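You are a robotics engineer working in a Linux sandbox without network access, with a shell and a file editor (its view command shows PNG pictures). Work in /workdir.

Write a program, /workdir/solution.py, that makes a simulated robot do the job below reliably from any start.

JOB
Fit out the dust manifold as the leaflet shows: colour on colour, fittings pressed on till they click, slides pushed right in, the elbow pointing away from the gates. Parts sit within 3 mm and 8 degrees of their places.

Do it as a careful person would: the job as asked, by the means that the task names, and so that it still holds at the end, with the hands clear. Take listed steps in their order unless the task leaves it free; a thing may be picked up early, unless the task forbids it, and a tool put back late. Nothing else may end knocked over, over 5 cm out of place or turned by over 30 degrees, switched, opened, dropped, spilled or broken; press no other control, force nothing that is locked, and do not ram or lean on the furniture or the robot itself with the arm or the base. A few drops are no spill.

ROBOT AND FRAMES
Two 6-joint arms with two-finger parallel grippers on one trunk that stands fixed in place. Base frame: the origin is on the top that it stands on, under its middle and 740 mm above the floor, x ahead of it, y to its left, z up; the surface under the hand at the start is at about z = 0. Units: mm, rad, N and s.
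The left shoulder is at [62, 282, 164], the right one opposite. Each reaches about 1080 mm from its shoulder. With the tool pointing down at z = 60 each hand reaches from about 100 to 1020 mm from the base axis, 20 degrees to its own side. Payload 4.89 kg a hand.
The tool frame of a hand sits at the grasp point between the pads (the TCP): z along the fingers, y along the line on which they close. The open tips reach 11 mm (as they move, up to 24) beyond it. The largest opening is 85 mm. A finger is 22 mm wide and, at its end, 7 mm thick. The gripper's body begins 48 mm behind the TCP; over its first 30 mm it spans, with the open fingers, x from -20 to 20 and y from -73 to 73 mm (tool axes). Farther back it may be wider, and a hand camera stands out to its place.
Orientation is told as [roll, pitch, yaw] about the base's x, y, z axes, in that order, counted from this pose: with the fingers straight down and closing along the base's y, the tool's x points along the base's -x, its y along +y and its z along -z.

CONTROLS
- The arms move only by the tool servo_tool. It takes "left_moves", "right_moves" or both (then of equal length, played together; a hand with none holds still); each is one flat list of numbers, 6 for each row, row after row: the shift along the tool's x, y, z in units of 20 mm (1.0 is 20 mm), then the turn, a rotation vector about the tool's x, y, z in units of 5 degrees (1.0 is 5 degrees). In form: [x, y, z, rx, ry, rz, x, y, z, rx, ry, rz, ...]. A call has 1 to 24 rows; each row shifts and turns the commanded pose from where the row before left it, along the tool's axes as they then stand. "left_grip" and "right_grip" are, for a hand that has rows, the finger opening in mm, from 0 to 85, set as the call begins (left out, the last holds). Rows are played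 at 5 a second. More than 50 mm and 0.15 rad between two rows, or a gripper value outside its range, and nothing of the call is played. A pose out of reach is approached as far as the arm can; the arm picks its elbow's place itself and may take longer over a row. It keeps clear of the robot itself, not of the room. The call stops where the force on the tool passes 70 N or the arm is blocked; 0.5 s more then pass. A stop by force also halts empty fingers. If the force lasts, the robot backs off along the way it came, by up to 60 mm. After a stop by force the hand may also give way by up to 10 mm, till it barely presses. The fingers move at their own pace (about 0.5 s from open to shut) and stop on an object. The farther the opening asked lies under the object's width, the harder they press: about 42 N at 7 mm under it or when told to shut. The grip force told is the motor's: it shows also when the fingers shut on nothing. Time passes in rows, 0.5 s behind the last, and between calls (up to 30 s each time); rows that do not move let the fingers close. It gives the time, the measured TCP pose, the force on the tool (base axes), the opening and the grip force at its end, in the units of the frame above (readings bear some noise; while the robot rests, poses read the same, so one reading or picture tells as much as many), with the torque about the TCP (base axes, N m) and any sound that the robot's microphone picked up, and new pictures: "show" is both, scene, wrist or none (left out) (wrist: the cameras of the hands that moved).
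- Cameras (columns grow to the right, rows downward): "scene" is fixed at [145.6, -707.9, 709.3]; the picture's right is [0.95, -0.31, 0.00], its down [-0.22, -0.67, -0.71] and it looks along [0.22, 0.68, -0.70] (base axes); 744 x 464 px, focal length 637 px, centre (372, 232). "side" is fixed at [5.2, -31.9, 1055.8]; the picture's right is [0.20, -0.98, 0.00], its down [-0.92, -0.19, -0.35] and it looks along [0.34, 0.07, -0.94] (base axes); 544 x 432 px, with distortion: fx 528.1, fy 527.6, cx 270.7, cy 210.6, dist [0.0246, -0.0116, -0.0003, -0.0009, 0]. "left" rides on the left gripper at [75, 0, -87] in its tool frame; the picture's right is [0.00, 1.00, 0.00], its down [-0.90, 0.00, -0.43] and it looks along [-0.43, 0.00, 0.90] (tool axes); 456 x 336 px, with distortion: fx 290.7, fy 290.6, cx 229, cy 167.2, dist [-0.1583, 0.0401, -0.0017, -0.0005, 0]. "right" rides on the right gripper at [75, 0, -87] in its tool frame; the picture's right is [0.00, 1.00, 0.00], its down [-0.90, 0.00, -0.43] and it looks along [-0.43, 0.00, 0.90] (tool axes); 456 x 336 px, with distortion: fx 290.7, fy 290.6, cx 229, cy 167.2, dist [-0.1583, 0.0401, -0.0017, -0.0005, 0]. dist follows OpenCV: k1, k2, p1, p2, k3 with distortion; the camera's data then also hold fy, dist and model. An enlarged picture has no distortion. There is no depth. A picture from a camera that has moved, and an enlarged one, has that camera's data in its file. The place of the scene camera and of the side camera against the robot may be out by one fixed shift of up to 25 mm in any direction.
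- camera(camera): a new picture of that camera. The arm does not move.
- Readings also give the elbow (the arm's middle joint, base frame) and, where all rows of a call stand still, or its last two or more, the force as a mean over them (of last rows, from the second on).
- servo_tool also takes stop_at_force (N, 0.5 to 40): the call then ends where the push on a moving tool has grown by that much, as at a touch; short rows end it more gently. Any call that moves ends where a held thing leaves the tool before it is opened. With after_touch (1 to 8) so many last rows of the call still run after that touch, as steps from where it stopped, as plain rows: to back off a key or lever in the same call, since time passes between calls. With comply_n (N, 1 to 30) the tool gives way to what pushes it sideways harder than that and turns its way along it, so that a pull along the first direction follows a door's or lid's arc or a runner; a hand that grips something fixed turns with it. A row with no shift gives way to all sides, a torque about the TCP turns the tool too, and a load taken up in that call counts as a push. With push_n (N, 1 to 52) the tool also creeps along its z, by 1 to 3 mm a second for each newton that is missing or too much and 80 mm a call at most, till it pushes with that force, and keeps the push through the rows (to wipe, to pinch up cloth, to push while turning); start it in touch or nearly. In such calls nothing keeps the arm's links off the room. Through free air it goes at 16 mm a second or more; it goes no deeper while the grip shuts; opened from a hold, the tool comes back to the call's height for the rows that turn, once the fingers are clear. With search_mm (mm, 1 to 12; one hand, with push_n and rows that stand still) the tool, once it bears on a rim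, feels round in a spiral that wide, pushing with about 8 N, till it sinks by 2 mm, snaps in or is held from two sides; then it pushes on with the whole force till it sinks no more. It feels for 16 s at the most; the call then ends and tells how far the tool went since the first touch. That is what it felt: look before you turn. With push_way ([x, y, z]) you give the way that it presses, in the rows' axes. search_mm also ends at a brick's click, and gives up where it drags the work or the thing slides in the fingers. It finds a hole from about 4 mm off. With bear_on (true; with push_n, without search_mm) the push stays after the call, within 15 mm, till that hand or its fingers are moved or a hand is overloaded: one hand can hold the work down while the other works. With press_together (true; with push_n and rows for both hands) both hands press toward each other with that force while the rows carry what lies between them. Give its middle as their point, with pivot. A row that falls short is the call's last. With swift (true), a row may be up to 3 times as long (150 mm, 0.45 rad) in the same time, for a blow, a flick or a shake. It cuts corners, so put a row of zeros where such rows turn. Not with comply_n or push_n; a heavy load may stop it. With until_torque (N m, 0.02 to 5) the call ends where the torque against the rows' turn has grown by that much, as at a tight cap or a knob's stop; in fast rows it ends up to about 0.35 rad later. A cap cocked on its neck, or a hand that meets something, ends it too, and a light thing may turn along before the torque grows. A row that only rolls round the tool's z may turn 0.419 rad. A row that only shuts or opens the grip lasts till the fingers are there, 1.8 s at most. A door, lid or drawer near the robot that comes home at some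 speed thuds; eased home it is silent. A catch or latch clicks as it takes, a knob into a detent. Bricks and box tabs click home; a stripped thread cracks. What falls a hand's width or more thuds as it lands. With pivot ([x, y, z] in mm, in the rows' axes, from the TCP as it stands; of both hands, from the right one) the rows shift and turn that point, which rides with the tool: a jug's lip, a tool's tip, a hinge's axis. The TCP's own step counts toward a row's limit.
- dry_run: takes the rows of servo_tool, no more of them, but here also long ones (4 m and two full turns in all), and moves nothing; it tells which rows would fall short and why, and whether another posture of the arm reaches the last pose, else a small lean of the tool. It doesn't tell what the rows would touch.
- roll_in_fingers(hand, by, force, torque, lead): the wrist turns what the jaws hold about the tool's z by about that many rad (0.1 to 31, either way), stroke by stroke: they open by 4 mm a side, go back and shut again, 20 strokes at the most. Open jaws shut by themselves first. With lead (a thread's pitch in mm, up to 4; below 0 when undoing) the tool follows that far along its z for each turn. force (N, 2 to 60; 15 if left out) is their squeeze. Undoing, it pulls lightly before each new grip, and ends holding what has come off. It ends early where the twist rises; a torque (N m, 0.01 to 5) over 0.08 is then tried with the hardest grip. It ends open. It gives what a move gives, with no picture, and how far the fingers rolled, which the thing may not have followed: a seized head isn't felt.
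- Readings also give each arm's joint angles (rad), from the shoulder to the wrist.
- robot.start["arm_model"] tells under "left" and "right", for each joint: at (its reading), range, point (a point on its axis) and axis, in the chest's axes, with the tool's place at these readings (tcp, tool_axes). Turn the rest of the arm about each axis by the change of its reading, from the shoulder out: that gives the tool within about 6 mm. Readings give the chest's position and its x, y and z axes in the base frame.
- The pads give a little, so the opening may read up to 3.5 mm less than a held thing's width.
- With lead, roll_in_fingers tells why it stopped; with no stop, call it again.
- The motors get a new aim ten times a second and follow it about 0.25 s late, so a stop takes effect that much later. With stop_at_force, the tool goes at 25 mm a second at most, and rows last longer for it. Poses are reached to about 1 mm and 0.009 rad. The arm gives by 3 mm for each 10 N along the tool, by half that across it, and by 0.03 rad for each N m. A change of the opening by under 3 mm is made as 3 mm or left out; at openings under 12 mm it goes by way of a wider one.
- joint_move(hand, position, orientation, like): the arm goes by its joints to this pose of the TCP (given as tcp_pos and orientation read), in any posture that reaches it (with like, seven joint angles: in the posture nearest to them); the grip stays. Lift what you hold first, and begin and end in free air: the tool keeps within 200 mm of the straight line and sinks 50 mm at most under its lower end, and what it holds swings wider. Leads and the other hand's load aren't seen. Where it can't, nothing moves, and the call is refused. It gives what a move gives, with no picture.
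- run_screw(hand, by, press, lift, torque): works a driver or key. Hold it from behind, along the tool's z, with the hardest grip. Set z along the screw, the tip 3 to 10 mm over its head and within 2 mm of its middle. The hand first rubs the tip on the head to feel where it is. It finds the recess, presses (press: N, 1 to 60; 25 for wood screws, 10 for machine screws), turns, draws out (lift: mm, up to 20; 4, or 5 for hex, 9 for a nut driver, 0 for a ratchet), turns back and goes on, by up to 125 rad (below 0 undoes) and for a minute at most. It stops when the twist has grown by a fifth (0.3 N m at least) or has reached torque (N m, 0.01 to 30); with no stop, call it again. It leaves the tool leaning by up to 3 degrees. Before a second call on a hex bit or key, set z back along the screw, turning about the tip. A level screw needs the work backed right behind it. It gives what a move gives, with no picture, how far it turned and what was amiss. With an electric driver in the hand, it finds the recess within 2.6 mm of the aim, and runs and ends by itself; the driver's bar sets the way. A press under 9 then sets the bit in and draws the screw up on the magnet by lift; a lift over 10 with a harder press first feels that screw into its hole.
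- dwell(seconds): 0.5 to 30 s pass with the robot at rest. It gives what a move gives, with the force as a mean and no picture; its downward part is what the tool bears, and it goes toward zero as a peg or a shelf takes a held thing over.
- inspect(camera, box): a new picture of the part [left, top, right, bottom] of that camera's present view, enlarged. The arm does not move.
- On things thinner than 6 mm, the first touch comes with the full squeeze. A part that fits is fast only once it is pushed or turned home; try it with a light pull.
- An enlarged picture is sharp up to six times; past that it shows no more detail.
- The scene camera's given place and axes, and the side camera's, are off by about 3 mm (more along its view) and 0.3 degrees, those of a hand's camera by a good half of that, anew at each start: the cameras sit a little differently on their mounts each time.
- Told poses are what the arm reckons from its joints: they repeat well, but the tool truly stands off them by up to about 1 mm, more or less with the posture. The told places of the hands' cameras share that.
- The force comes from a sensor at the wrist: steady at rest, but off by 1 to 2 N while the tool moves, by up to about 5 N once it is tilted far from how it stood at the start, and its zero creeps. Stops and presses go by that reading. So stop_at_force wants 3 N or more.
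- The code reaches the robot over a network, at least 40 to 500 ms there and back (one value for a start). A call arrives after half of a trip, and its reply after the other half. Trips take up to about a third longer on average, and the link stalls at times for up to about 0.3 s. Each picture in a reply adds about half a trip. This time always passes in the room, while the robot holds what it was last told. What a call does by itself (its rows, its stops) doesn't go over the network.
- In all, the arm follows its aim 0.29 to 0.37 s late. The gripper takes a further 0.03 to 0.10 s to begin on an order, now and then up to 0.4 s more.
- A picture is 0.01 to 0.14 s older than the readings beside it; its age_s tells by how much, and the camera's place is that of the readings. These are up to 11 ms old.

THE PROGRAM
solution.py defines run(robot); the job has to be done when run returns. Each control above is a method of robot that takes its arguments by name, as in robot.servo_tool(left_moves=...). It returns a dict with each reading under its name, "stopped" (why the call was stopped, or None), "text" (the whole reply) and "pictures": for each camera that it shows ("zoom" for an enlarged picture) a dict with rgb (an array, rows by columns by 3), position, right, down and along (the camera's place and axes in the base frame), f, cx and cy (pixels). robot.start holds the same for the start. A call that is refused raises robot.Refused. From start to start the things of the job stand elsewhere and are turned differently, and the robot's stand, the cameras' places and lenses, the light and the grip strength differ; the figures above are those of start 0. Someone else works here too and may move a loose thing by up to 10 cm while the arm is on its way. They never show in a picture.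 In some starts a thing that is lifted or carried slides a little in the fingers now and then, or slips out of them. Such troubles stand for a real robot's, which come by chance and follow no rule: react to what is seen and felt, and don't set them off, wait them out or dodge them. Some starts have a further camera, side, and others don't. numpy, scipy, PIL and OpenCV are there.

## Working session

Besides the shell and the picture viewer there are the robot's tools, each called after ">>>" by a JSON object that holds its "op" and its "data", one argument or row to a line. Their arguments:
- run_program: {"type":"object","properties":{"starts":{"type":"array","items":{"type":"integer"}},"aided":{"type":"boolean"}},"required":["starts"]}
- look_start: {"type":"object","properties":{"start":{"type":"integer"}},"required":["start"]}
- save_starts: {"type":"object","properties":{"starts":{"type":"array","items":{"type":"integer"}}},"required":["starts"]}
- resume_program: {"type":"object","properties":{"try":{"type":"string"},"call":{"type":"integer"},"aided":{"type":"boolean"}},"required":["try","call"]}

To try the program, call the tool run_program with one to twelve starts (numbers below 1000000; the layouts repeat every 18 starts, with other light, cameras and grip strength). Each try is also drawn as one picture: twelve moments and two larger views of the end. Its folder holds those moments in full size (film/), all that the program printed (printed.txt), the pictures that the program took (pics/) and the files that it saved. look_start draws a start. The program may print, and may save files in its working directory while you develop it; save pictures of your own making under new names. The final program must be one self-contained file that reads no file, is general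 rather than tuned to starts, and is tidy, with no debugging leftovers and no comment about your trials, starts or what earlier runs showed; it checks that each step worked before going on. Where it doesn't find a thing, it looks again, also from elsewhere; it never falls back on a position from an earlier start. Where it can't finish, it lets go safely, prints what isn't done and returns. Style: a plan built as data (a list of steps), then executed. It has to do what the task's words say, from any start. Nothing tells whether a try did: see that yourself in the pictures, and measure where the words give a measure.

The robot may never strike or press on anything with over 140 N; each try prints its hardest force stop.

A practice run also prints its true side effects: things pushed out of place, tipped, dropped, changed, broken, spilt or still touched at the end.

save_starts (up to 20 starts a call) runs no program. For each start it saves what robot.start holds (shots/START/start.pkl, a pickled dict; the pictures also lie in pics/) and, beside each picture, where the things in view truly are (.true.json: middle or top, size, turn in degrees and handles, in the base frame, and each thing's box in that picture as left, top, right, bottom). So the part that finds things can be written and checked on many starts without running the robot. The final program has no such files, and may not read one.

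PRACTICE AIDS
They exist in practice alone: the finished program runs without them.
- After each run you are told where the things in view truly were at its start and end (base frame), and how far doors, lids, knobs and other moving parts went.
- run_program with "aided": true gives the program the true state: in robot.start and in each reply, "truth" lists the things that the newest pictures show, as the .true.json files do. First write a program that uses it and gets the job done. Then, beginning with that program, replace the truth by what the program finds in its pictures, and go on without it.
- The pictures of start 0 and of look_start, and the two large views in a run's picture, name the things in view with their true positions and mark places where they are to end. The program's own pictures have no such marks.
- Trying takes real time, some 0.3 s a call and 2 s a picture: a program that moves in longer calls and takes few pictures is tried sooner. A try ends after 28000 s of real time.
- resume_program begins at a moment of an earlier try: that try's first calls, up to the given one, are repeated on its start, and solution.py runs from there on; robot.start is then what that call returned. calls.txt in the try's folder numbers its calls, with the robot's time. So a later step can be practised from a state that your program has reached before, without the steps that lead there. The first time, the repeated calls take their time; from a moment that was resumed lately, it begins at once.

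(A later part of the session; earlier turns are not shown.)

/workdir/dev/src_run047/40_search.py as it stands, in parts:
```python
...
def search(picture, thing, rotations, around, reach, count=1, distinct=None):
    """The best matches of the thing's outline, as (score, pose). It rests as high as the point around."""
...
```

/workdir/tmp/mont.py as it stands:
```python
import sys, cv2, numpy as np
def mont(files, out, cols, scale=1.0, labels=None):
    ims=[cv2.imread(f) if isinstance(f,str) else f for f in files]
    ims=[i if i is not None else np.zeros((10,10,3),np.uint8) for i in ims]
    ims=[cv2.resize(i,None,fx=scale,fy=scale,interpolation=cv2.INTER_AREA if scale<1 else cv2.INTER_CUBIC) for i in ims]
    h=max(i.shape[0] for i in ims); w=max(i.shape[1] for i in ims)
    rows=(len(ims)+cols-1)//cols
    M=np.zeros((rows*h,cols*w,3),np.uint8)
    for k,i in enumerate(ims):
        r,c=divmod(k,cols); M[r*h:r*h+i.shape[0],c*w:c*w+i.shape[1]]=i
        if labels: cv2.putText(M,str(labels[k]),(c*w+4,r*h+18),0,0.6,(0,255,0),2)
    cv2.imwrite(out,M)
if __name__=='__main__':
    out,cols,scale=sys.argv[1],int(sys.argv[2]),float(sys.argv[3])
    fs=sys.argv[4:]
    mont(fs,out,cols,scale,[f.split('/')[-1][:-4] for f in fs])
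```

```bash
cd /workdir; cp dev/sol_run045.py solution.py; awk '/== STEP left cap/{n++} n==1' runs/048_start243/log.txt | awk '/== STEP elbow/{exit} {print}' | cut -c1-250 | head -90
```

```text
== STEP left cap
 > choose_grasp: cap 2 right pitch 15 w 44 cost 1131 [ 5.2 -1.4 29.1] yaw 165.0 tilt 165.0 (0.7s)
   #46 t84.2 {right_moves: 1, right_grip: 57.0} -> [198.6, -288.4, 296.4] [0.005, 0.26, -0.352] F[-0.3, 0.2, -1.1] gap 57.2 
   #47 t86.4 {right_moves: 7} -> [286.4, -407.5, 103.5] [0.01, 0.257, -0.267] F[-0.2, 0.5, -0.9] gap 57.2 
   #48 pic29 inspect {'camera': 'right', 'box': [146, 97, 312, 219]} 
 > recognise: cap 2 0.84 [ 265.7 -400.5   11.7] yaw 0.3 tilt 3.0 (0.1s)
 > refit: cap 2 0.84 [ 265.4 -400.7   11.8] yaw -0.2 tilt 2.4 moved [-0.5  0.5  0.6] 2.0deg (0.0s)
 > choose_grasp: cap 2 right pitch 15 w 44 cost 738 [ 5.4  0.  29.1] yaw 180.0 tilt 165.0 (0.4s)
   #49 t88.5 {right_moves: 3, right_grip: 57.0} -> [277.6, -400.1, 79.8] [-0.014, 0.21, 0.003] F[-0.1, 0.3, -0.5] gap 57.2 
   #50 t90.8 {right_moves: 4, stop_at_force: 7} -> [269.3, -400.1, 41.4] [-0.014, 0.211, 0.002] F[0.0, 0.2, -0.5] gap 57.2 
   #51 t92.6 {right_moves: 1, right_grip: 0.0} -> [269.5, -400.1, 41.8] [-0.016, 0.211, 0.002] F[-1.2, 0.3, 2.8] gap 43.7 
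   #52 t94.2 {right_moves: 4} -> [269.5, -399.8, 111.1] [-0.014, 0.21, 0.002] F[-0.6, 0.3, -1.4] gap 43.7 
   #53 pic30 inspect {'camera': 'right', 'box': [134, 145, 325, 285]} 
 > refit: cap 2 0.76 [ 265.8 -402.9   78.9] yaw 0.2 tilt 2.3 moved [ 0.1 -2.6 -1.8] 0.8deg (0.0s)
   #54 t96.8 {right_moves: 8} -> [395.5, -153.5, 181.3] [-0.009, 0.249, -0.53] F[-0.5, -0.1, -1.4] gap 43.7 
   #55 pic31 camera {'camera': 'right'} 
 > refit: base 0.80 [258.2 -49.4   0.3] yaw 164.1 tilt 0.0 moved [-3.9 -0.   0.3] 0.3deg (0.1s)
   #56 pic32 inspect {'camera': 'right', 'box': [130, 144, 318, 283]} 
 > refit: cap 2 0.78 [ 389.7 -153.8  149.8] yaw -30.2 tilt 0.2 moved [0.  0.1 0.4] 0.3deg (0.0s)
   #57 t98.6 {right_moves: 3} -> [337.8, -120.3, 182.5] [-0.009, 0.251, -0.539] F[-0.1, 0.4, -1.4] gap 43.7 
   #58 t100.2 {right_moves: 4} -> [337.1, -120.1, 118.5] [-0.012, 0.255, -0.548] F[-0.1, 0.4, -1.3] gap 43.7 
   #59 pic33 inspect {'camera': 'right', 'box': [130, 144, 319, 283]} 
 > refit: cap 2 0.76 [ 331.5 -120.4   86.6] yaw -32.1 tilt 0.4 moved [ 0.  -0.1 -0.2] 1.0deg (0.0s)
   #60 t101.3 {right_moves: 1} -> [337.1, -120.5, 111.1] [-0.012, 0.255, -0.531] F[-0.4, 0.8, -0.8] gap 43.7 
   #61 t102.3 {right_moves: 1} -> [337.0, -120.5, 111.1] [-0.003, 0.246, -0.518] F[-0.5, 0.6, -1.3] gap 43.7 
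   #62 t105.2 {right_moves: 11, push_n: 6.7, push_way: [-0.24, 0.0, 0.97]} -> [337.6, -120.3, 95.8] [-0.004, 0.246, -0.52] F[-1.1, 0.2, 6.0] gap 43.7 
   #63 t107.0 {right_moves: 5, push_n: 14.7, push_way: [-0.24, 0.0, 0.97]} -> [337.2, -120.0, 94.9] [-0.007, 0.25, -0.52] F[-4.3, -0.6, 14.8] gap 43.7 [heard: snap]
   #64 t108.5 {right_moves: 4, push_n: 1.0, push_way: [-0.25, 0.01, 0.97]} -> [337.1, -120.1, 94.9] [-0.005, 0.248, -0.52] F[1.1, 4.0, 2.4] gap 43.7 
   #65 t110.5 {right_moves: 1, right_grip: 56.7} -> [337.1, -120.0, 94.9] [-0.009, 0.248, -0.52] F[-0.3, 0.5, -1.1] gap 56.7 
   #66 t112.0 {right_moves: 4} -> [350.6, -128.7, 156.8] [0.002, 0.246, -0.518] F[-0.2, 0.6, -1.3] gap 56.7 
   #67 pic34 inspect {'camera': 'right', 'box': [98, 63, 354, 252]} 
 > refit: cap 2 0.70 [ 331.  -120.4   65.8] yaw 163.9 tilt 0.0 moved [-0.6 -0.2  3.4] 0.2deg (0.0s)
 > check_place: cap 2 proud False [0. 0. 0.] (0.1s)
== STEP right cap
 > choose_grasp: cap 1 left pitch 30 w 44 cost 3771 [ 8.4  8.4 29.5] yaw 45.0 tilt 150.0 (0.4s)
   #68 t118.4 {right_moves: 24} -> [-31.2, -801.4, 261.9] [0.002, 0.001, -2.26] F[0.2, 0.4, -0.8] gap 56.7 
   #69 t120.1 {right_moves: 4} -> [-167.2, -740.0, 262.6] [-0.002, -0.002, -2.531] F[0.6, 0.1, -0.3] gap 56.7 
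   #70 t121.5 {left_moves: 1, left_grip: 57.0} -> [127.4, 806.9, 259.5] [-0.002, 0.0, 1.743] F[1.5, -0.6, 0.4] gap 57.2 
   #71 t128.6 {left_moves: 24} -> [358.3, 172.5, 231.3] [-0.073, 0.033, -1.236] F[0.3, -0.5, 0.5] gap 57.2 
   #72 t132.7 {left_moves: 16} -> [211.7, -362.4, 96.0] [-0.014, -0.506, -2.311] F[0.7, -0.7, 0.0] gap 57.2 
   #73 pic35 inspect {'camera': 'left', 'box': [146, 99, 306, 217]} 
 > recognise: cap 1 0.67 [ 177.7 -393.1   11. ] yaw -6.1 tilt 0.5 (0.2s)
 > refit: cap 1 0.73 [ 177.6 -393.2   10.9] yaw 1.9 tilt 0.5 moved [0.9 0.8 1.1] 1.4deg (0.0s)
 > choose_grasp: cap 1 left pitch 30 w 44 cost 1123 [ 8.4  8.4 29.5] yaw 45.0 tilt 150.0 (0.3s)
   #74 t134.5 {left_moves: 2, left_grip: 57.0} -> [198.4, -367.7, 75.6] [-0.005, -0.534, -2.291] F[0.6, -0.9, -0.1] gap 57.2 
   #75 t136.9 {left_moves: 5, stop_at_force: 7} -> [185.9, -384.2, 39.4] [0.004, -0.532, -2.286] F[0.4, -0.7, -0.5] gap 57.2 
   #76 t138.7 {left_moves: 1, left_grip: 0.0} -> [186.1, -384.2, 39.6] [0.004, -0.532, -2.286] F[0.3, -0.5, -0.7] gap 43.9 
   #77 t140.2 {left_moves: 4} -> [186.6, -384.3, 110.2] [0.004, -0.532, -2.286] F[0.1, -1.3, -0.5] gap 43.9 
   #78 pic36 inspect {'camera': 'left', 'box': [137, 142, 325, 280]} 
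 > refit: cap 1 0.60 [ 178.4 -393.3   81.6] yaw 5.8 tilt 0.5 moved [-0.6  1.3 -0.1] 1.8deg (0.2s)
   #79 t143.0 {left_moves: 8} -> [176.6, -60.3, 180.3] [0.012, -0.524, -2.667] F[0.0, -0.8, -0.2] gap 43.9 
   #80 pic37 camera {'camera': 'left'} 
 > refit: base 0.71 [258.8 -48.    1.5] yaw 164.4 tilt 0.0 moved [0.6 1.4 1.2] 0.3deg (0.0s)
   #81 pic38 inspect {'camera': 'left', 'box': [133, 141, 322, 280]} 
 > refit: cap 1 0.70 [166.5 -65.7 151.1] yaw -15.9 tilt 0.5 moved [0.2 0.1 0.1] 0.5deg (0.0s)
   #82 t144.4 {left_moves: 1} -> [169.1, -64.0, 180.2] [0.002, -0.527, -2.663] F[0.3, -0.6, -0.3] gap 43.9 
   #83 t146.0 {left_moves: 4} -> [170.0, -66.4, 117.2] [0.003, -0.527, -2.655] F[0.4, 0.0, 0.4] gap 43.9 
   #84 pic39 inspect {'camera': 'left', 'box': [133, 141, 322, 280]} 
 > refit: cap 1 0.71 [159.8 -71.9  88.4] yaw -15.4 tilt 0.1 moved [0.2 0.1 0. ] 0.1deg (0.0s)
   #85 t147.1 {left_moves: 1} -> [169.4, -64.7, 109.8] [0.001, -0.527, -2.655] F[0.8, 0.2, 0.3] gap 43.9 
   #86 t148.1 {left_moves: 1} -> [169.6, -66.2, 108.8] [-0.002, -0.52, -2.651] F[-0.2, 0.2, 0.3] gap 43.9 
   #87 t151.0 {left_moves: 11, push_n: 8.3, push_way: [0.5, 0.0, 0.87]} -> [169.2, -65.5, 93.8] [-0.007, -0.522, -2.651] F[-1.8, 5.4, 4.6] gap 43.9 
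   #88 t152.8 {left_moves: 5, push_n: 16.3, push_way: [0.5, 0.01, 0.87]} -> [169.3, -65.2, 92.6] [-0.005, -0.526, -2.653] F[-4.3, 8.3, 16.5] gap 43.9 [heard: snap]
   #89 t154.3 {left_moves: 4, push_n: 2.3, push_way: [0.5, 0.0, 0.86]} -> [169.2, -65.2, 92.7] [-0.005, -0.522, -2.653] F[-1.0, 5.3, 1.6] gap 43.9 
   #90 t156.3 {left_moves: 1, left_grip: 56.9} -> [169.2, -65.2, 92.6] [-0.003, -0.522, -2.653] F[0.5, -1.0, 1.0] gap 56.4 
   #91 t157.8 {left_moves: 4} -> [198.2, -50.9, 148.8] [0.0, -0.522, -2.653] F[0.5, -1.0, -0.4] gap 56.7 
   #92 pic40 inspect {'camera': 'left', 'box': [100, 60, 357, 249]} 
 > refit: cap 1 0.82 [158.7 -70.7  63.4] yaw 164.6 tilt 0.0 moved [-0.5 -0.6 -0.1] 0.2deg (0.0s)
 > check_place: cap 1 proud False [0. 0. 0.] (0.1s)
```

```bash
cd /workdir; sed -n 60,125p runs/047_start243/calls.txt | paste -sd' ' | fold -w 250; ls runs/047_start243/pics | grep png | sed -n 25,60p | paste -sd' '; ls runs/047_start243/film
```

```text
60 106.0 s servo_tool 61 109.0 s servo_tool 62 110.7 s servo_tool 63 112.3 s servo_tool 64 113.4 s servo_tool 65 115.0 s servo_tool 66 115.1 s inspect 67 121.4 s servo_tool 68 123.0 s servo_tool 69 124.1 s servo_tool 70 131.7 s servo_tool 71 136.4 s 
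servo_tool 72 138.6 s dwell 73 141.7 s servo_tool 74 143.2 s servo_tool 75 143.4 s inspect 76 145.2 s servo_tool 77 147.6 s servo_tool 78 149.4 s servo_tool 79 151.0 s servo_tool 80 151.1 s inspect 81 153.8 s servo_tool 82 153.9 s camera 83 154.2 s i
nspect 84 155.4 s servo_tool 85 157.2 s servo_tool 86 157.3 s inspect 87 158.4 s servo_tool 88 159.4 s servo_tool 89 162.3 s servo_tool 90 164.1 s servo_tool 91 165.6 s servo_tool 92 167.6 s servo_tool 93 169.2 s servo_tool 94 169.3 s inspect 95 172.
8 s servo_tool 96 172.9 s inspect 97 176.5 s servo_tool 98 178.9 s servo_tool 99 180.7 s servo_tool 100 182.3 s servo_tool 101 182.4 s inspect 102 188.8 s servo_tool 103 190.4 s servo_tool 104 190.5 s inspect 105 197.6 s servo_tool 106 201.3 s servo_
tool 107 201.4 s inspect 108 202.7 s servo_tool 109 205.1 s servo_tool 110 206.8 s servo_tool 111 208.0 s servo_tool 112 209.5 s servo_tool 113 209.6 s inspect 114 213.6 s servo_tool 115 219.1 s servo_tool 116 221.5 s servo_tool 117 221.6 s camera 11
8 221.9 s inspect 119 223.8 s servo_tool 120 225.3 s servo_tool 121 225.4 s inspect 122 226.8 s servo_tool 123 227.8 s servo_tool 124 230.7 s servo_tool 125 232.5 s servo_tool
042_zoom.png 045_right.png 048_right.png 049_zoom.png 053_right.png 055_right.png 056_zoom.png 060_zoom.png 066_zoom.png 069_right.png 070_zoom.png 073_zoom.png 083_zoom.png 095_zoom.png 101_zoom.png 103_left.png 104_zoom.png 107_zoom.png 117_zoom.png 119_zoom.png 125_zoom.png 129_zoom.png 133_zoom.png 139_zoom.png 144_right.png 145_zoom.png 149_zoom.png 159_zoom.png 161_zoom.png 163_zoom.png 167_zoom.png 172_zoom.png 174_right.png 175_zoom.png 179_zoom.png 189_zoom.png
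00_0s.png
01_28s.png
02_52s.png
03_95s.png
04_121s.png
05_157s.png
06_201s.png
07_251s.png
08_310s.png
09_427s.png
10_526s.png
11_635s.png
```

```bash
cd /workdir; python3 - <<'E'
import re
for run in ('048_start243','048_start249','048_start250'):
    print(run)
    for l in open(f'runs/{run}/log.txt'):
        m=re.search(r'F\[(.*?)\]',l)
        if l.startswith('=='): step=l.strip()
        if m and 'push_n' not in l:
            f=[float(x) for x in m[1].split(',')]
            if sum(x*x for x in f)**.5>8: print(step,l.rstrip()[:220])
E
grep -n "is not where" -B8 runs/048_start249/log.txt | cut -c1-200;  grep -n "is not where" -B6 runs/048_start243/log.txt | cut -c1-200
```

```text
048_start243
== STEP red gate's slide    #221 t368.7 {right_moves: 1, right_grip: 0.0} -> [314.8, -259.3, 34.5] [0.0, 0.259, -0.88] F[-0.8, -0.6, 9.6] gap 28.3
048_start249
048_start250
91-== STEP left cap
92- > choose_grasp: cap 2 right pitch 15 w 44 cost 1458 [ 3.8 -3.8 29.1] yaw 135.0 tilt 165.0 (0.7s)
93-   #48 t113.0 {left_moves: 14} -> [380.9, 646.3, 262.0] [0.002, -0.002, 0.962] F[0.4, 0.0, 0.5] gap 85.1 
94-   #49 t114.6 {right_moves: 1, right_grip: 57.0} -> [382.4, -646.1, 260.7] [-0.004, 0.002, -0.96] F[-0.5, -0.1, 0.4] gap 57.4 
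95-   #50 t117.1 {right_moves: 7} -> [330.1, -417.9, 101.1] [0.04, 0.248, -0.834] F[-0.8, 0.2, 0.7] gap 57.4 
96-   #51 pic28 inspect {'camera': 'right', 'box': [147, 94, 313, 217]} 
97- > recognise: cap 2 0.05 [ 324.9 -382.2   10.3] yaw 1.8 tilt 2.1 (0.2s)
98- > refit: cap 2 0.02 [ 318.4 -398.5    9.3] yaw -3.3 tilt 2.7 moved [-0.4  0.8 -0.3] 1.1deg (0.2s)
99:left cap: the cap 2 is not where it was
304- > choose_grasp: blue gate right pitch 0 w 56 cost 930 [ 0.   0.  28.2] yaw -90.0 tilt 180.0 (0.1s)
305-   #182 t307.3 {left_moves: 7} -> [125.8, 807.0, 259.4] [-0.007, 0.005, 1.75] F[0.0, 0.5, -1.0] gap 56.7 
306-   #183 t309.0 {right_moves: 5} -> [186.5, 171.3, 100.6] [-0.002, 0.003, 0.002] F[0.6, 0.5, -0.5] gap 69.7 
307-   #184 pic66 inspect {'camera': 'right', 'box': [97, 68, 362, 263]} 
308- > recognise: blue gate -0.05 [201.  163.2   9.7] yaw -0.3 tilt 4.2 (0.4s)
309- > refit: blue gate 0.21 [181.1 156.1   9.5] yaw -90.0 tilt 14.5 moved [ -5.  -15.3   2.1] 14.3deg (0.3s)
310:blue gate: the blue gate is not where it was
```

```bash
cd /workdir; python3 - <<'E'
L=[l.split() for l in open('runs/047_start249/calls.txt')]
d=[l[0] for l in L if l[3]=='dwell']; print('249 dwell',d,len(L))
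L=[l.split() for l in open('runs/047_start250/calls.txt')]
d=[(l[0],l[1]) for l in L if l[3]=='dwell']; print('250 dwell',d,len(L))
E
sed -n 325,400p runs/047_start249/calls.txt | sed 's/ s / /; s/servo_tool/sv/' | paste -sd'|' | fold -w 250; ls runs/047_start249/pics | grep png | tail -32 | paste -sd' '
```

```text
249 dwell ['315'] 413
250 dwell [('68', '155.4'), ('183', '367.6'), ('228', '444.9'), ('306', '590.6'), ('383', '730.7'), ('458', '869.8'), ('534', '1008.9'), ('611', '1148.9'), ('688', '1289.5'), ('764', '1427.0'), ('839', '1561.8'), ('915', '1699.5')] 993
325 663.5 sv|326 663.9 inspect|327 665.9 sv|328 666.4 inspect|329 667.2 inspect|330 669.0 sv|331 671.0 sv|332 671.4 inspect|333 673.0 sv|334 674.3 sv|335 677.7 sv|336 679.8 sv|337 682.0 sv|338 684.0 sv|339 685.9 sv|340 687.9 sv|341 688.3 inspect|342 
692.3 sv|343 692.8 inspect|344 695.5 sv|345 698.3 sv|346 700.5 sv|347 702.5 sv|348 702.9 inspect|349 706.4 sv|350 706.9 inspect|351 707.7 inspect|352 709.4 sv|353 711.3 sv|354 711.8 inspect|355 713.4 sv|356 714.8 sv|357 718.2 sv|358 721.4 sv|359 723.
5 sv|360 725.6 sv|361 727.6 sv|362 729.1 sv|363 731.1 sv|364 731.5 inspect|365 735.9 sv|366 736.3 inspect|367 739.3 sv|368 742.0 sv|369 744.3 sv|370 746.2 sv|371 746.7 inspect|372 751.4 sv|373 751.8 inspect|374 752.6 inspect|375 754.4 sv|376 756.6 sv
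|377 757.0 inspect|378 758.7 sv|379 760.1 sv|380 763.5 sv|381 765.6 sv|382 767.7 sv|383 769.7 sv|384 772.0 sv|385 774.0 sv|386 774.5 inspect|387 777.0 sv|388 777.5 inspect|389 780.1 sv|390 780.6 inspect|391 783.2 sv|392 783.6 inspect|393 786.9 sv|394
 787.3 inspect|395 789.9 sv|396 790.4 inspect|397 793.0 sv|398 793.5 inspect|399 797.1 sv|400 797.6 inspect
364_left.png 365_zoom.png 369_zoom.png 374_zoom.png 376_zoom.png 377_zoom.png 380_zoom.png 390_zoom.png 392_zoom.png 397_zoom.png 399_zoom.png 400_zoom.png 403_zoom.png 414_zoom.png 416_zoom.png 421_zoom.png 423_zoom.png 424_zoom.png 428_zoom.png 437_zoom.png 439_zoom.png 441_zoom.png 443_zoom.png 445_zoom.png 447_zoom.png 449_zoom.png 452_zoom.png 454_zoom.png 456_zoom.png 458_zoom.png 460_zoom.png 462_zoom.png
```

```bash
cd /workdir; sed -n 280,345p runs/047_start249/calls.txt | sed 's/ s / /; s/servo_tool/sv/' | paste -sd'|' | fold -w 250; ls runs/047_start249/pics | grep png | tail -48 | head -20| paste -sd' '; echo; sed -n 40,72p runs/047_start250/calls.txt | sed 's/ s / /; s/servo_tool/sv/' | paste -sd'|' | fold -w 250;  sed -n 150,306p runs/047_start250/calls.txt | sed 's/ s / /; s/servo_tool/sv/' | paste -sd'|' | fold -w 250
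```

```text
280 573.4 sv|281 574.0 inspect|282 577.0 sv|283 579.8 sv|284 582.0 sv|285 584.0 sv|286 584.5 inspect|287 588.3 sv|288 588.7 inspect|289 589.5 inspect|290 591.4 sv|291 593.3 sv|292 593.8 inspect|293 595.7 sv|294 597.1 sv|295 600.5 sv|296 602.6 sv|297 
604.7 sv|298 606.9 sv|299 609.1 sv|300 611.0 sv|301 613.1 sv|302 615.1 sv|303 615.5 inspect|304 617.7 sv|305 619.3 sv|306 621.4 sv|307 624.0 sv|308 626.1 sv|309 628.9 sv|310 631.0 sv|311 633.2 sv|312 635.2 sv|313 636.6 sv|314 638.5 sv|315 641.0 dwell
|316 644.3 sv|317 644.8 camera|318 646.2 inspect|319 649.7 sv|320 652.7 sv|321 653.2 inspect|322 656.4 sv|323 659.2 sv|324 661.5 sv|325 663.5 sv|326 663.9 inspect|327 665.9 sv|328 666.4 inspect|329 667.2 inspect|330 669.0 sv|331 671.0 sv|332 671.4 in
spect|333 673.0 sv|334 674.3 sv|335 677.7 sv|336 679.8 sv|337 682.0 sv|338 684.0 sv|339 685.9 sv|340 687.9 sv|341 688.3 inspect|342 692.3 sv|343 692.8 inspect|344 695.5 sv|345 698.3 sv
284_zoom.png 285_zoom.png 288_zoom.png 299_zoom.png 301_zoom.png 306_zoom.png 308_zoom.png 309_zoom.png 312_zoom.png 323_zoom.png 326_zoom.png 332_zoom.png 334_zoom.png 335_zoom.png 338_zoom.png 350_zoom.png 364_left.png 365_zoom.png 369_zoom.png 374_zoom.png

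40 96.7 sv|41 97.0 camera|42 97.8 inspect|43 99.4 inspect|44 101.5 inspect|45 106.1 sv|46 108.0 sv|47 108.3 camera|48 109.3 inspect|49 116.4 sv|50 116.7 camera|51 120.4 sv|52 120.7 camera|53 124.5 sv|54 128.8 sv|55 129.2 camera|56 129.9 inspect|57 13
4.3 sv|58 135.6 sv|59 138.5 sv|60 138.8 inspect|61 141.0 sv|62 143.5 sv|63 145.4 sv|64 147.1 sv|65 147.4 inspect|66 152.2 sv|67 152.6 camera|68 155.4 dwell|69 162.3 sv|70 165.6 sv|71 165.9 camera|72 167.1 inspect
150 309.6 sv|151 312.1 sv|152 314.1 sv|153 315.8 sv|154 316.1 inspect|155 321.0 sv|156 321.3 camera|157 322.2 inspect|158 323.8 sv|159 325.5 sv|160 325.8 inspect|161 327.1 sv|162 328.3 sv|163 331.4 sv|164 333.3 sv|165 335.2 sv|166 337.1 sv|167 339.1 
sv|168 340.8 sv|169 342.1 sv|170 343.8 sv|171 344.1 inspect|172 346.5 sv|173 347.8 sv|174 349.7 sv|175 352.8 sv|176 354.7 sv|177 356.6 sv|178 358.5 sv|179 360.4 sv|180 362.3 sv|181 363.6 sv|182 365.3 sv|183 367.6 dwell|184 369.4 sv|185 369.7 camera|1
86 371.1 inspect|187 374.8 sv|188 375.1 inspect|189 382.0 sv|190 383.1 sv|191 383.4 inspect|192 385.6 sv|193 387.5 sv|194 387.8 inspect|195 390.0 sv|196 392.5 sv|197 394.4 sv|198 396.1 sv|199 396.4 inspect|200 398.0 sv|201 398.3 camera|202 398.9 insp
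ect|203 400.4 sv|204 402.1 sv|205 402.4 inspect|206 403.8 sv|207 404.9 sv|208 408.0 sv|209 409.9 sv|210 411.8 sv|211 413.7 sv|212 415.6 sv|213 417.4 sv|214 419.3 sv|215 421.0 sv|216 421.3 inspect|217 423.3 sv|218 424.7 sv|219 426.6 sv|220 429.7 sv|22
1 431.6 sv|222 434.1 sv|223 436.0 sv|224 437.9 sv|225 439.6 sv|226 440.9 sv|227 442.6 sv|228 444.9 dwell|229 446.9 sv|230 447.2 camera|231 448.2 inspect|232 451.0 sv|233 451.3 camera|234 452.3 inspect|235 455.8 sv|236 456.1 camera|237 460.7 sv|238 46
1.0 camera|239 465.0 sv|240 465.3 camera|241 471.9 sv|242 473.6 sv|243 475.9 sv|244 476.2 camera|245 479.7 sv|246 480.0 camera|247 484.1 sv|248 486.2 sv|249 486.5 camera|250 491.1 sv|251 491.4 camera|252 495.1 sv|253 495.5 camera|254 498.9 sv|255 500
.4 sv|256 500.7 camera|257 505.6 sv|258 505.9 camera|259 510.0 sv|260 510.3 camera|261 511.5 inspect|262 514.8 sv|263 515.1 camera|264 518.8 sv|265 519.1 camera|266 523.4 sv|267 525.7 sv|268 526.0 camera|269 527.1 inspect|270 530.2 sv|271 534.0 sv|27
2 534.3 inspect|273 536.5 sv|274 539.0 sv|275 540.9 sv|276 542.6 sv|277 543.0 inspect|278 544.5 sv|279 544.8 camera|280 545.5 inspect|281 547.0 sv|282 548.7 sv|283 549.0 inspect|284 550.4 sv|285 551.5 sv|286 554.6 sv|287 556.5 sv|288 558.4 sv|289 560
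.4 sv|290 562.3 sv|291 564.0 sv|292 565.3 sv|293 567.0 sv|294 567.3 inspect|295 569.3 sv|296 570.6 sv|297 572.5 sv|298 575.7 sv|299 577.6 sv|300 579.5 sv|301 581.4 sv|302 583.3 sv|303 585.3 sv|304 586.6 sv|305 588.3 sv|306 590.6 dwell
```

```bash
cd /workdir; cat > solution.py <<'E'
def run(robot):
    print("\n".join(l[:300] for l in robot.start["text"].splitlines() if not l.startswith(("right_", "chest", "left_joint", "left_elbow"))))
E
P=runs/047_start249/pics; python3 tmp/mont.py tmp/m249.png 3 1.0 $P/334_zoom.png $P/335_zoom.png $P/338_zoom.png $P/350_zoom.png $P/364_left.png $P/365_zoom.png
```

```text
(no output)
```

>>> {"op": "resume_program", "data": {
  "try": "047_start250",
  "call": 222
}}

```text
start 250: the program ran to its end; ended at 434 s after 0 calls; force stops 0; side effects: duct gate2 is still touched; picture: runs/049_start250/film.png
truly, at the start (base frame, mm): manifold base middle [364.0, -15.0, 37.0], turned -118.0 degrees; gate slide middle [283.0, -252.0, 29.0], turned -97.0 degrees; gate slide middle [385.0, -239.0, 26.0], turned -63.0 degrees; gate slide middle [503.0, -267.0, 19.0], turned 3.0 degrees; red blast gate middle [375.0, 225.0, 29.0], turned -90.0 degrees; red hose cuff middle [461.0, 379.0, 30.0], turned -17.0 degrees; yellow blast gate middle [463.0, 225.0, 29.0], turned -90.0 degrees; yellow hose cuff middle [124.0, 185.0, 25.0], turned -51.0 degrees; blue blast gate middle [285.0, 247.0, 29.0], turned 95.0 degrees; blue hose cuff middle [300.0, 346.0, 34.0], turned 85.0 degrees; outlet elbow middle [453.0, -367.0, 30.0], turned -55.0 degrees; blanking cap middle [273.0, -341.0, 18.0], turned -97.0 degrees; blanking cap middle [363.0, -324.0, 18.0], turned 101.0 degrees; leaflet middle [648.0, 18.0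, 133.0], turned -93.0 degrees; slide board middle [365.0, -307.0, 9.0], turned -97.0 degrees; gate board middle [375.0, 270.0, 5.0], turned -90.0 degrees
truly, at the end (base frame, mm): manifold base middle [364.0, -15.0, 37.0], turned -118.0 degrees; gate slide middle [283.0, -252.0, 29.0], turned -97.0 degrees; gate slide middle [385.0, -239.0, 26.0], turned -63.0 degrees; gate slide middle [503.0, -267.0, 19.0], turned 3.0 degrees; red blast gate middle [375.0, 225.0, 29.0], turned -90.0 degrees; red hose cuff middle [461.0, 379.0, 30.0], turned -17.0 degrees; yellow blast gate middle [463.0, 225.0, 29.0], turned -90.0 degrees; yellow hose cuff middle [124.0, 185.0, 25.0], turned -51.0 degrees; blue blast gate middle [375.0, 81.0, 82.0], turned -118.0 degrees; blue hose cuff middle [300.0, 346.0, 34.0], turned 85.0 degrees; outlet elbow middle [415.0, -42.0, 96.0], turned -118.0 degrees; blanking cap middle [364.0, -117.0, 71.0], turned -130.0 degrees; blanking cap middle [449.0, 42.0, 71.0], turned 134.0 degrees; gate board middle [375.0, 270.0, 5.0], turned -90.0 degrees; leaflet middle [648.0, 18.0, 133.0], turned -93.0 degrees; slide board middle [365.0, -307.0, 9.0], turned -97.0 degrees
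t: 434.1
left_tcp_pos: [375.5, 82.5, 124.6]
left_orientation: [0.002, -0.002, -2.058]
left_wrist_force: [-1.7, 1.6, 25.8]
left_mean force: [-2.19, 1.74, 24.05]
left_torque: [0.09, 0.24, 0.01]
left_finger_gap: 23.2
left_grip_force: 2.2
left joints allow a turn about the tool's z of: [1.396, -4.538]
```

View /workdir/tmp/m249.png

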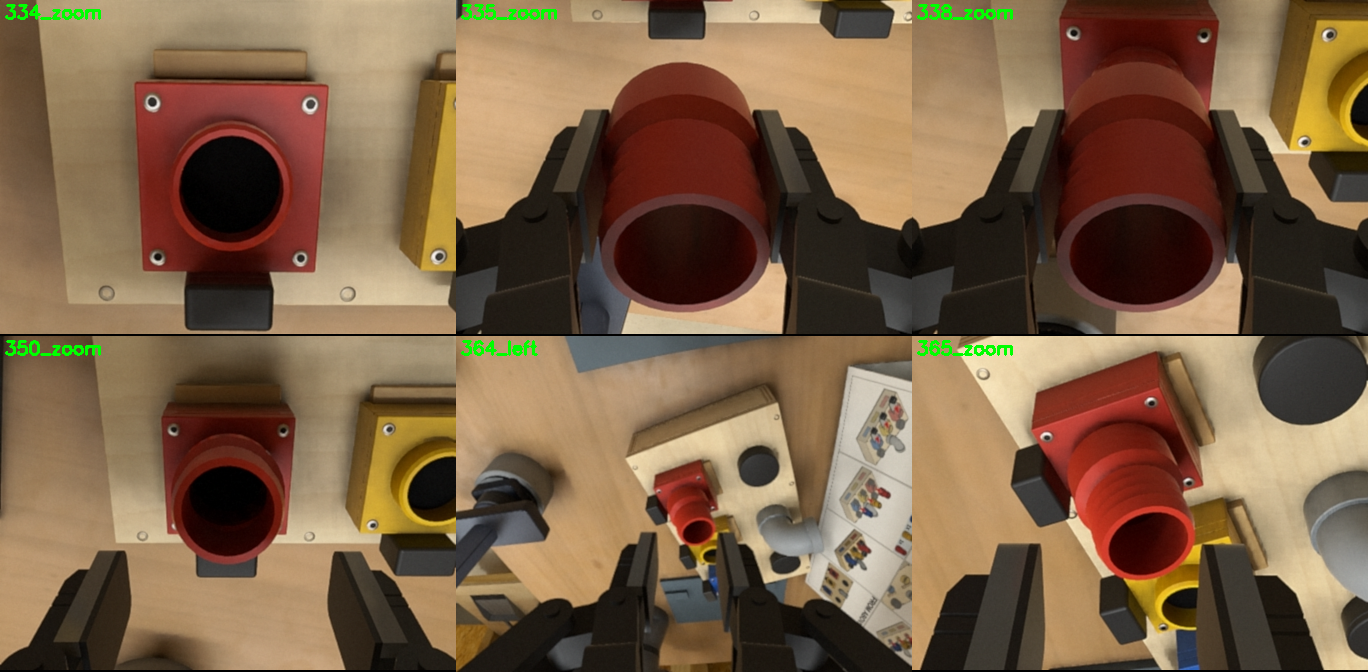

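```bash
cd /workdir; cp dev/sol_run045.py solution.py; python3 - <<'E'
L=[l.split() for l in open('runs/047_start250/calls.txt')]
t=[0]+[float(l[1]) for l in L]
ends=[i for i,l in enumerate(L) if l[3]=='dwell'][1:]+[len(L)-3]
for e in ends:
    print(L[e][0].rjust(4),' '.join((f"{t[i+1]-t[i]:.1f}" if L[i][3]=='servo_tool' else L[i][3][:3]) for i in range(e-37,e+2)))
E
```

```text
 183 ins 2.2 1.9 ins 2.0 2.5 2.0 1.7 ins 4.9 cam ins 1.6 1.7 ins 1.3 1.2 3.1 1.9 1.9 1.9 2.0 1.7 1.3 1.7 ins 2.4 1.3 1.9 3.1 1.9 1.9 1.9 1.9 1.9 1.3 1.7 dwe 1.8
 228 ins 2.2 1.9 ins 2.2 2.5 1.9 1.7 ins 1.6 cam ins 1.5 1.7 ins 1.4 1.1 3.1 1.9 1.9 1.9 1.9 1.8 1.9 1.7 ins 2.0 1.4 1.9 3.1 1.9 2.5 1.9 1.9 1.7 1.3 1.7 dwe 2.0
 306 ins 3.1 3.8 ins 2.2 2.5 1.9 1.7 ins 1.5 cam ins 1.5 1.7 ins 1.4 1.1 3.1 1.9 1.9 2.0 1.9 1.7 1.3 1.7 ins 2.0 1.3 1.9 3.2 1.9 1.9 1.9 1.9 2.0 1.3 1.7 dwe 2.0
 383 ins 2.7 3.8 ins 2.2 2.5 1.9 1.7 ins 1.5 cam ins 1.6 1.7 ins 1.4 1.1 3.1 1.9 1.9 1.9 1.9 1.7 1.3 1.7 ins 2.0 1.4 1.9 3.0 1.9 1.9 1.9 1.9 1.6 1.3 1.7 dwe 2.0
 458 ins 2.6 3.8 ins 2.2 2.5 1.9 1.9 ins 1.6 cam ins 1.6 1.7 ins 1.3 1.1 3.1 1.9 2.0 1.9 1.9 1.7 1.7 1.7 ins 2.4 1.5 1.9 3.1 1.9 1.9 1.6 2.6 1.7 1.2 2.5 dwe 1.8
 534 ins 2.7 3.0 ins 2.2 2.5 1.9 1.8 ins 1.4 cam ins 1.7 1.7 ins 1.3 1.1 3.1 1.9 1.9 1.9 1.9 1.8 1.3 1.7 ins 2.4 1.3 1.9 3.0 1.9 1.9 2.6 2.5 2.0 1.3 1.7 dwe 1.8
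 611 ins 2.7 3.0 ins 2.2 2.5 1.9 1.7 ins 1.6 cam ins 1.6 1.7 ins 1.3 1.2 3.1 1.9 1.9 1.9 1.9 1.7 1.7 1.7 ins 2.5 1.3 1.9 3.2 1.9 1.9 1.9 1.9 1.8 1.3 1.7 dwe 1.9
 688 ins 3.2 3.0 ins 2.2 2.6 1.8 1.8 ins 1.4 cam ins 1.6 1.7 ins 1.4 1.2 3.1 1.9 1.9 1.9 1.9 1.7 1.3 1.7 ins 2.4 1.3 1.9 3.2 1.9 1.9 1.9 1.9 1.5 1.3 1.8 dwe 1.8
 764 ins 2.5 3.0 ins 2.2 2.5 1.9 1.7 ins 1.7 cam ins 1.6 1.7 ins 1.3 1.1 3.1 1.9 2.0 1.9 1.9 1.7 1.3 1.7 ins 2.0 1.3 1.9 3.2 1.9 1.9 2.0 1.9 1.6 1.3 1.7 dwe 1.8
 839 ins 2.5 3.3 ins 2.2 2.6 1.9 1.7 ins 1.5 cam ins 1.5 1.8 ins 1.3 1.1 3.1 1.9 2.0 1.8 2.0 1.7 1.3 1.7 ins 1.8 1.3 1.9 3.2 1.9 1.9 1.9 1.9 1.6 1.3 1.8 dwe 1.7
 915 ins 2.7 3.1 ins 2.3 2.6 1.9 1.7 ins 1.4 cam ins 1.6 1.7 ins 1.4 1.1 3.1 1.9 1.9 1.9 1.9 1.7 1.3 1.7 ins 1.8 1.3 1.9 3.1 2.0 1.9 1.9 1.9 1.5 1.3 1.7 dwe 1.7
 991 cam ins 2.9 2.9 ins 2.1 2.5 1.9 1.7 ins 1.6 cam ins 1.6 1.7 ins 1.3 1.2 3.0 2.0 1.9 1.9 1.9 1.7 1.8 1.7 ins 1.8 1.3 1.9 3.1 1.9 1.9 1.9 1.9 1.7 1.3 1.7 4.0
```

```bash
cd /workdir; sed -n 449,458p runs/047_start250/calls.txt; cat > solution.py <<'E'
def run(robot):
    print("\n".join(l[:300] for l in robot.start["text"].splitlines() if not l.startswith(("right_", "chest", "left_joint", "left_elbow"))))
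E
```

```text
449 851.0 s servo_tool
450 854.1 s servo_tool
451 856.0 s servo_tool
452 857.9 s servo_tool
453 859.5 s servo_tool
454 862.1 s servo_tool
455 863.8 s servo_tool
456 865.0 s servo_tool
457 867.5 s servo_tool
458 869.8 s dwell
```

>>> {"op": "resume_program", "data": {
  "try": "047_start250",
  "call": 453
}}

```text
start 250: the program ran to its end; ended at 860 s after 0 calls; force stops 1, the hardest at 70 N; side effects: none; picture: runs/050_start250/film.png
truly, at the start (base frame, mm): manifold base middle [364.0, -15.0, 37.0], turned -118.0 degrees; gate slide middle [283.0, -252.0, 29.0], turned -97.0 degrees; gate slide middle [385.0, -239.0, 26.0], turned -63.0 degrees; gate slide middle [503.0, -267.0, 19.0], turned 3.0 degrees; red blast gate middle [375.0, 225.0, 29.0], turned -90.0 degrees; red hose cuff middle [461.0, 379.0, 30.0], turned -17.0 degrees; yellow blast gate middle [463.0, 225.0, 29.0], turned -90.0 degrees; yellow hose cuff middle [124.0, 185.0, 25.0], turned -51.0 degrees; blue blast gate middle [285.0, 247.0, 29.0], turned 95.0 degrees; blue hose cuff middle [300.0, 346.0, 34.0], turned 85.0 degrees; outlet elbow middle [453.0, -367.0, 30.0], turned -55.0 degrees; blanking cap middle [273.0, -341.0, 18.0], turned -97.0 degrees; blanking cap middle [363.0, -324.0, 18.0], turned 101.0 degrees; leaflet middle [648.0, 18.0, 133.0], turned -93.0 degrees; slide board middle [365.0, -307.0, 9.0], turned -97.0 degrees; gate board middle [375.0, 270.0, 5.0], turned -90.0 degrees
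truly, at the end (base frame, mm): manifold base middle [364.0, -15.0, 37.0], turned -118.0 degrees; gate slide middle [283.0, -252.0, 29.0], turned -97.0 degrees; gate slide middle [385.0, -239.0, 26.0], turned -63.0 degrees; gate slide middle [503.0, -267.0, 19.0], turned 3.0 degrees; red blast gate middle [375.0, 225.0, 29.0], turned -90.0 degrees; red hose cuff middle [461.0, 379.0, 30.0], turned -17.0 degrees; yellow blast gate middle [463.0, 225.0, 29.0], turned -90.0 degrees; yellow hose cuff middle [124.0, 185.0, 25.0], turned -51.0 degrees; blue blast gate middle [375.0, 81.0, 82.0], turned -119.0 degrees; blue hose cuff middle [300.0, 346.0, 34.0], turned 85.0 degrees; outlet elbow middle [416.0, -42.0, 96.0], turned -118.0 degrees; blanking cap middle [364.0, -117.0, 71.0], turned -130.0 degrees; blanking cap middle [449.0, 42.0, 71.0], turned 134.0 degrees; gate board middle [375.0, 270.0, 5.0], turned -90.0 degrees; leaflet middle [648.0, 18.0, 133.0], turned -93.0 degrees; slide board middle [365.0, -307.0, 9.0], turned -97.0 degrees
t: 859.5
left_tcp_pos: [374.7, 81.6, 124.5]
left_orientation: [0.004, 0.002, -0.485]
left_wrist_force: [0.5, 0.3, 0.4]
left_mean force: [-8.29, 4.97, 33.03]
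left_torque: [-0.06, 0.04, 0.04]
left_finger_gap: 25.6
left_grip_force: 0.2
left joints allow a turn about the tool's z of: [2.967, -2.967]
stops so far: 1, the hardest at 70 N
stopped in row 5 (left hand): the force on the tool passed its limit at 70 N (the readings are from after the stop); the commanded pose is now the measured one
```

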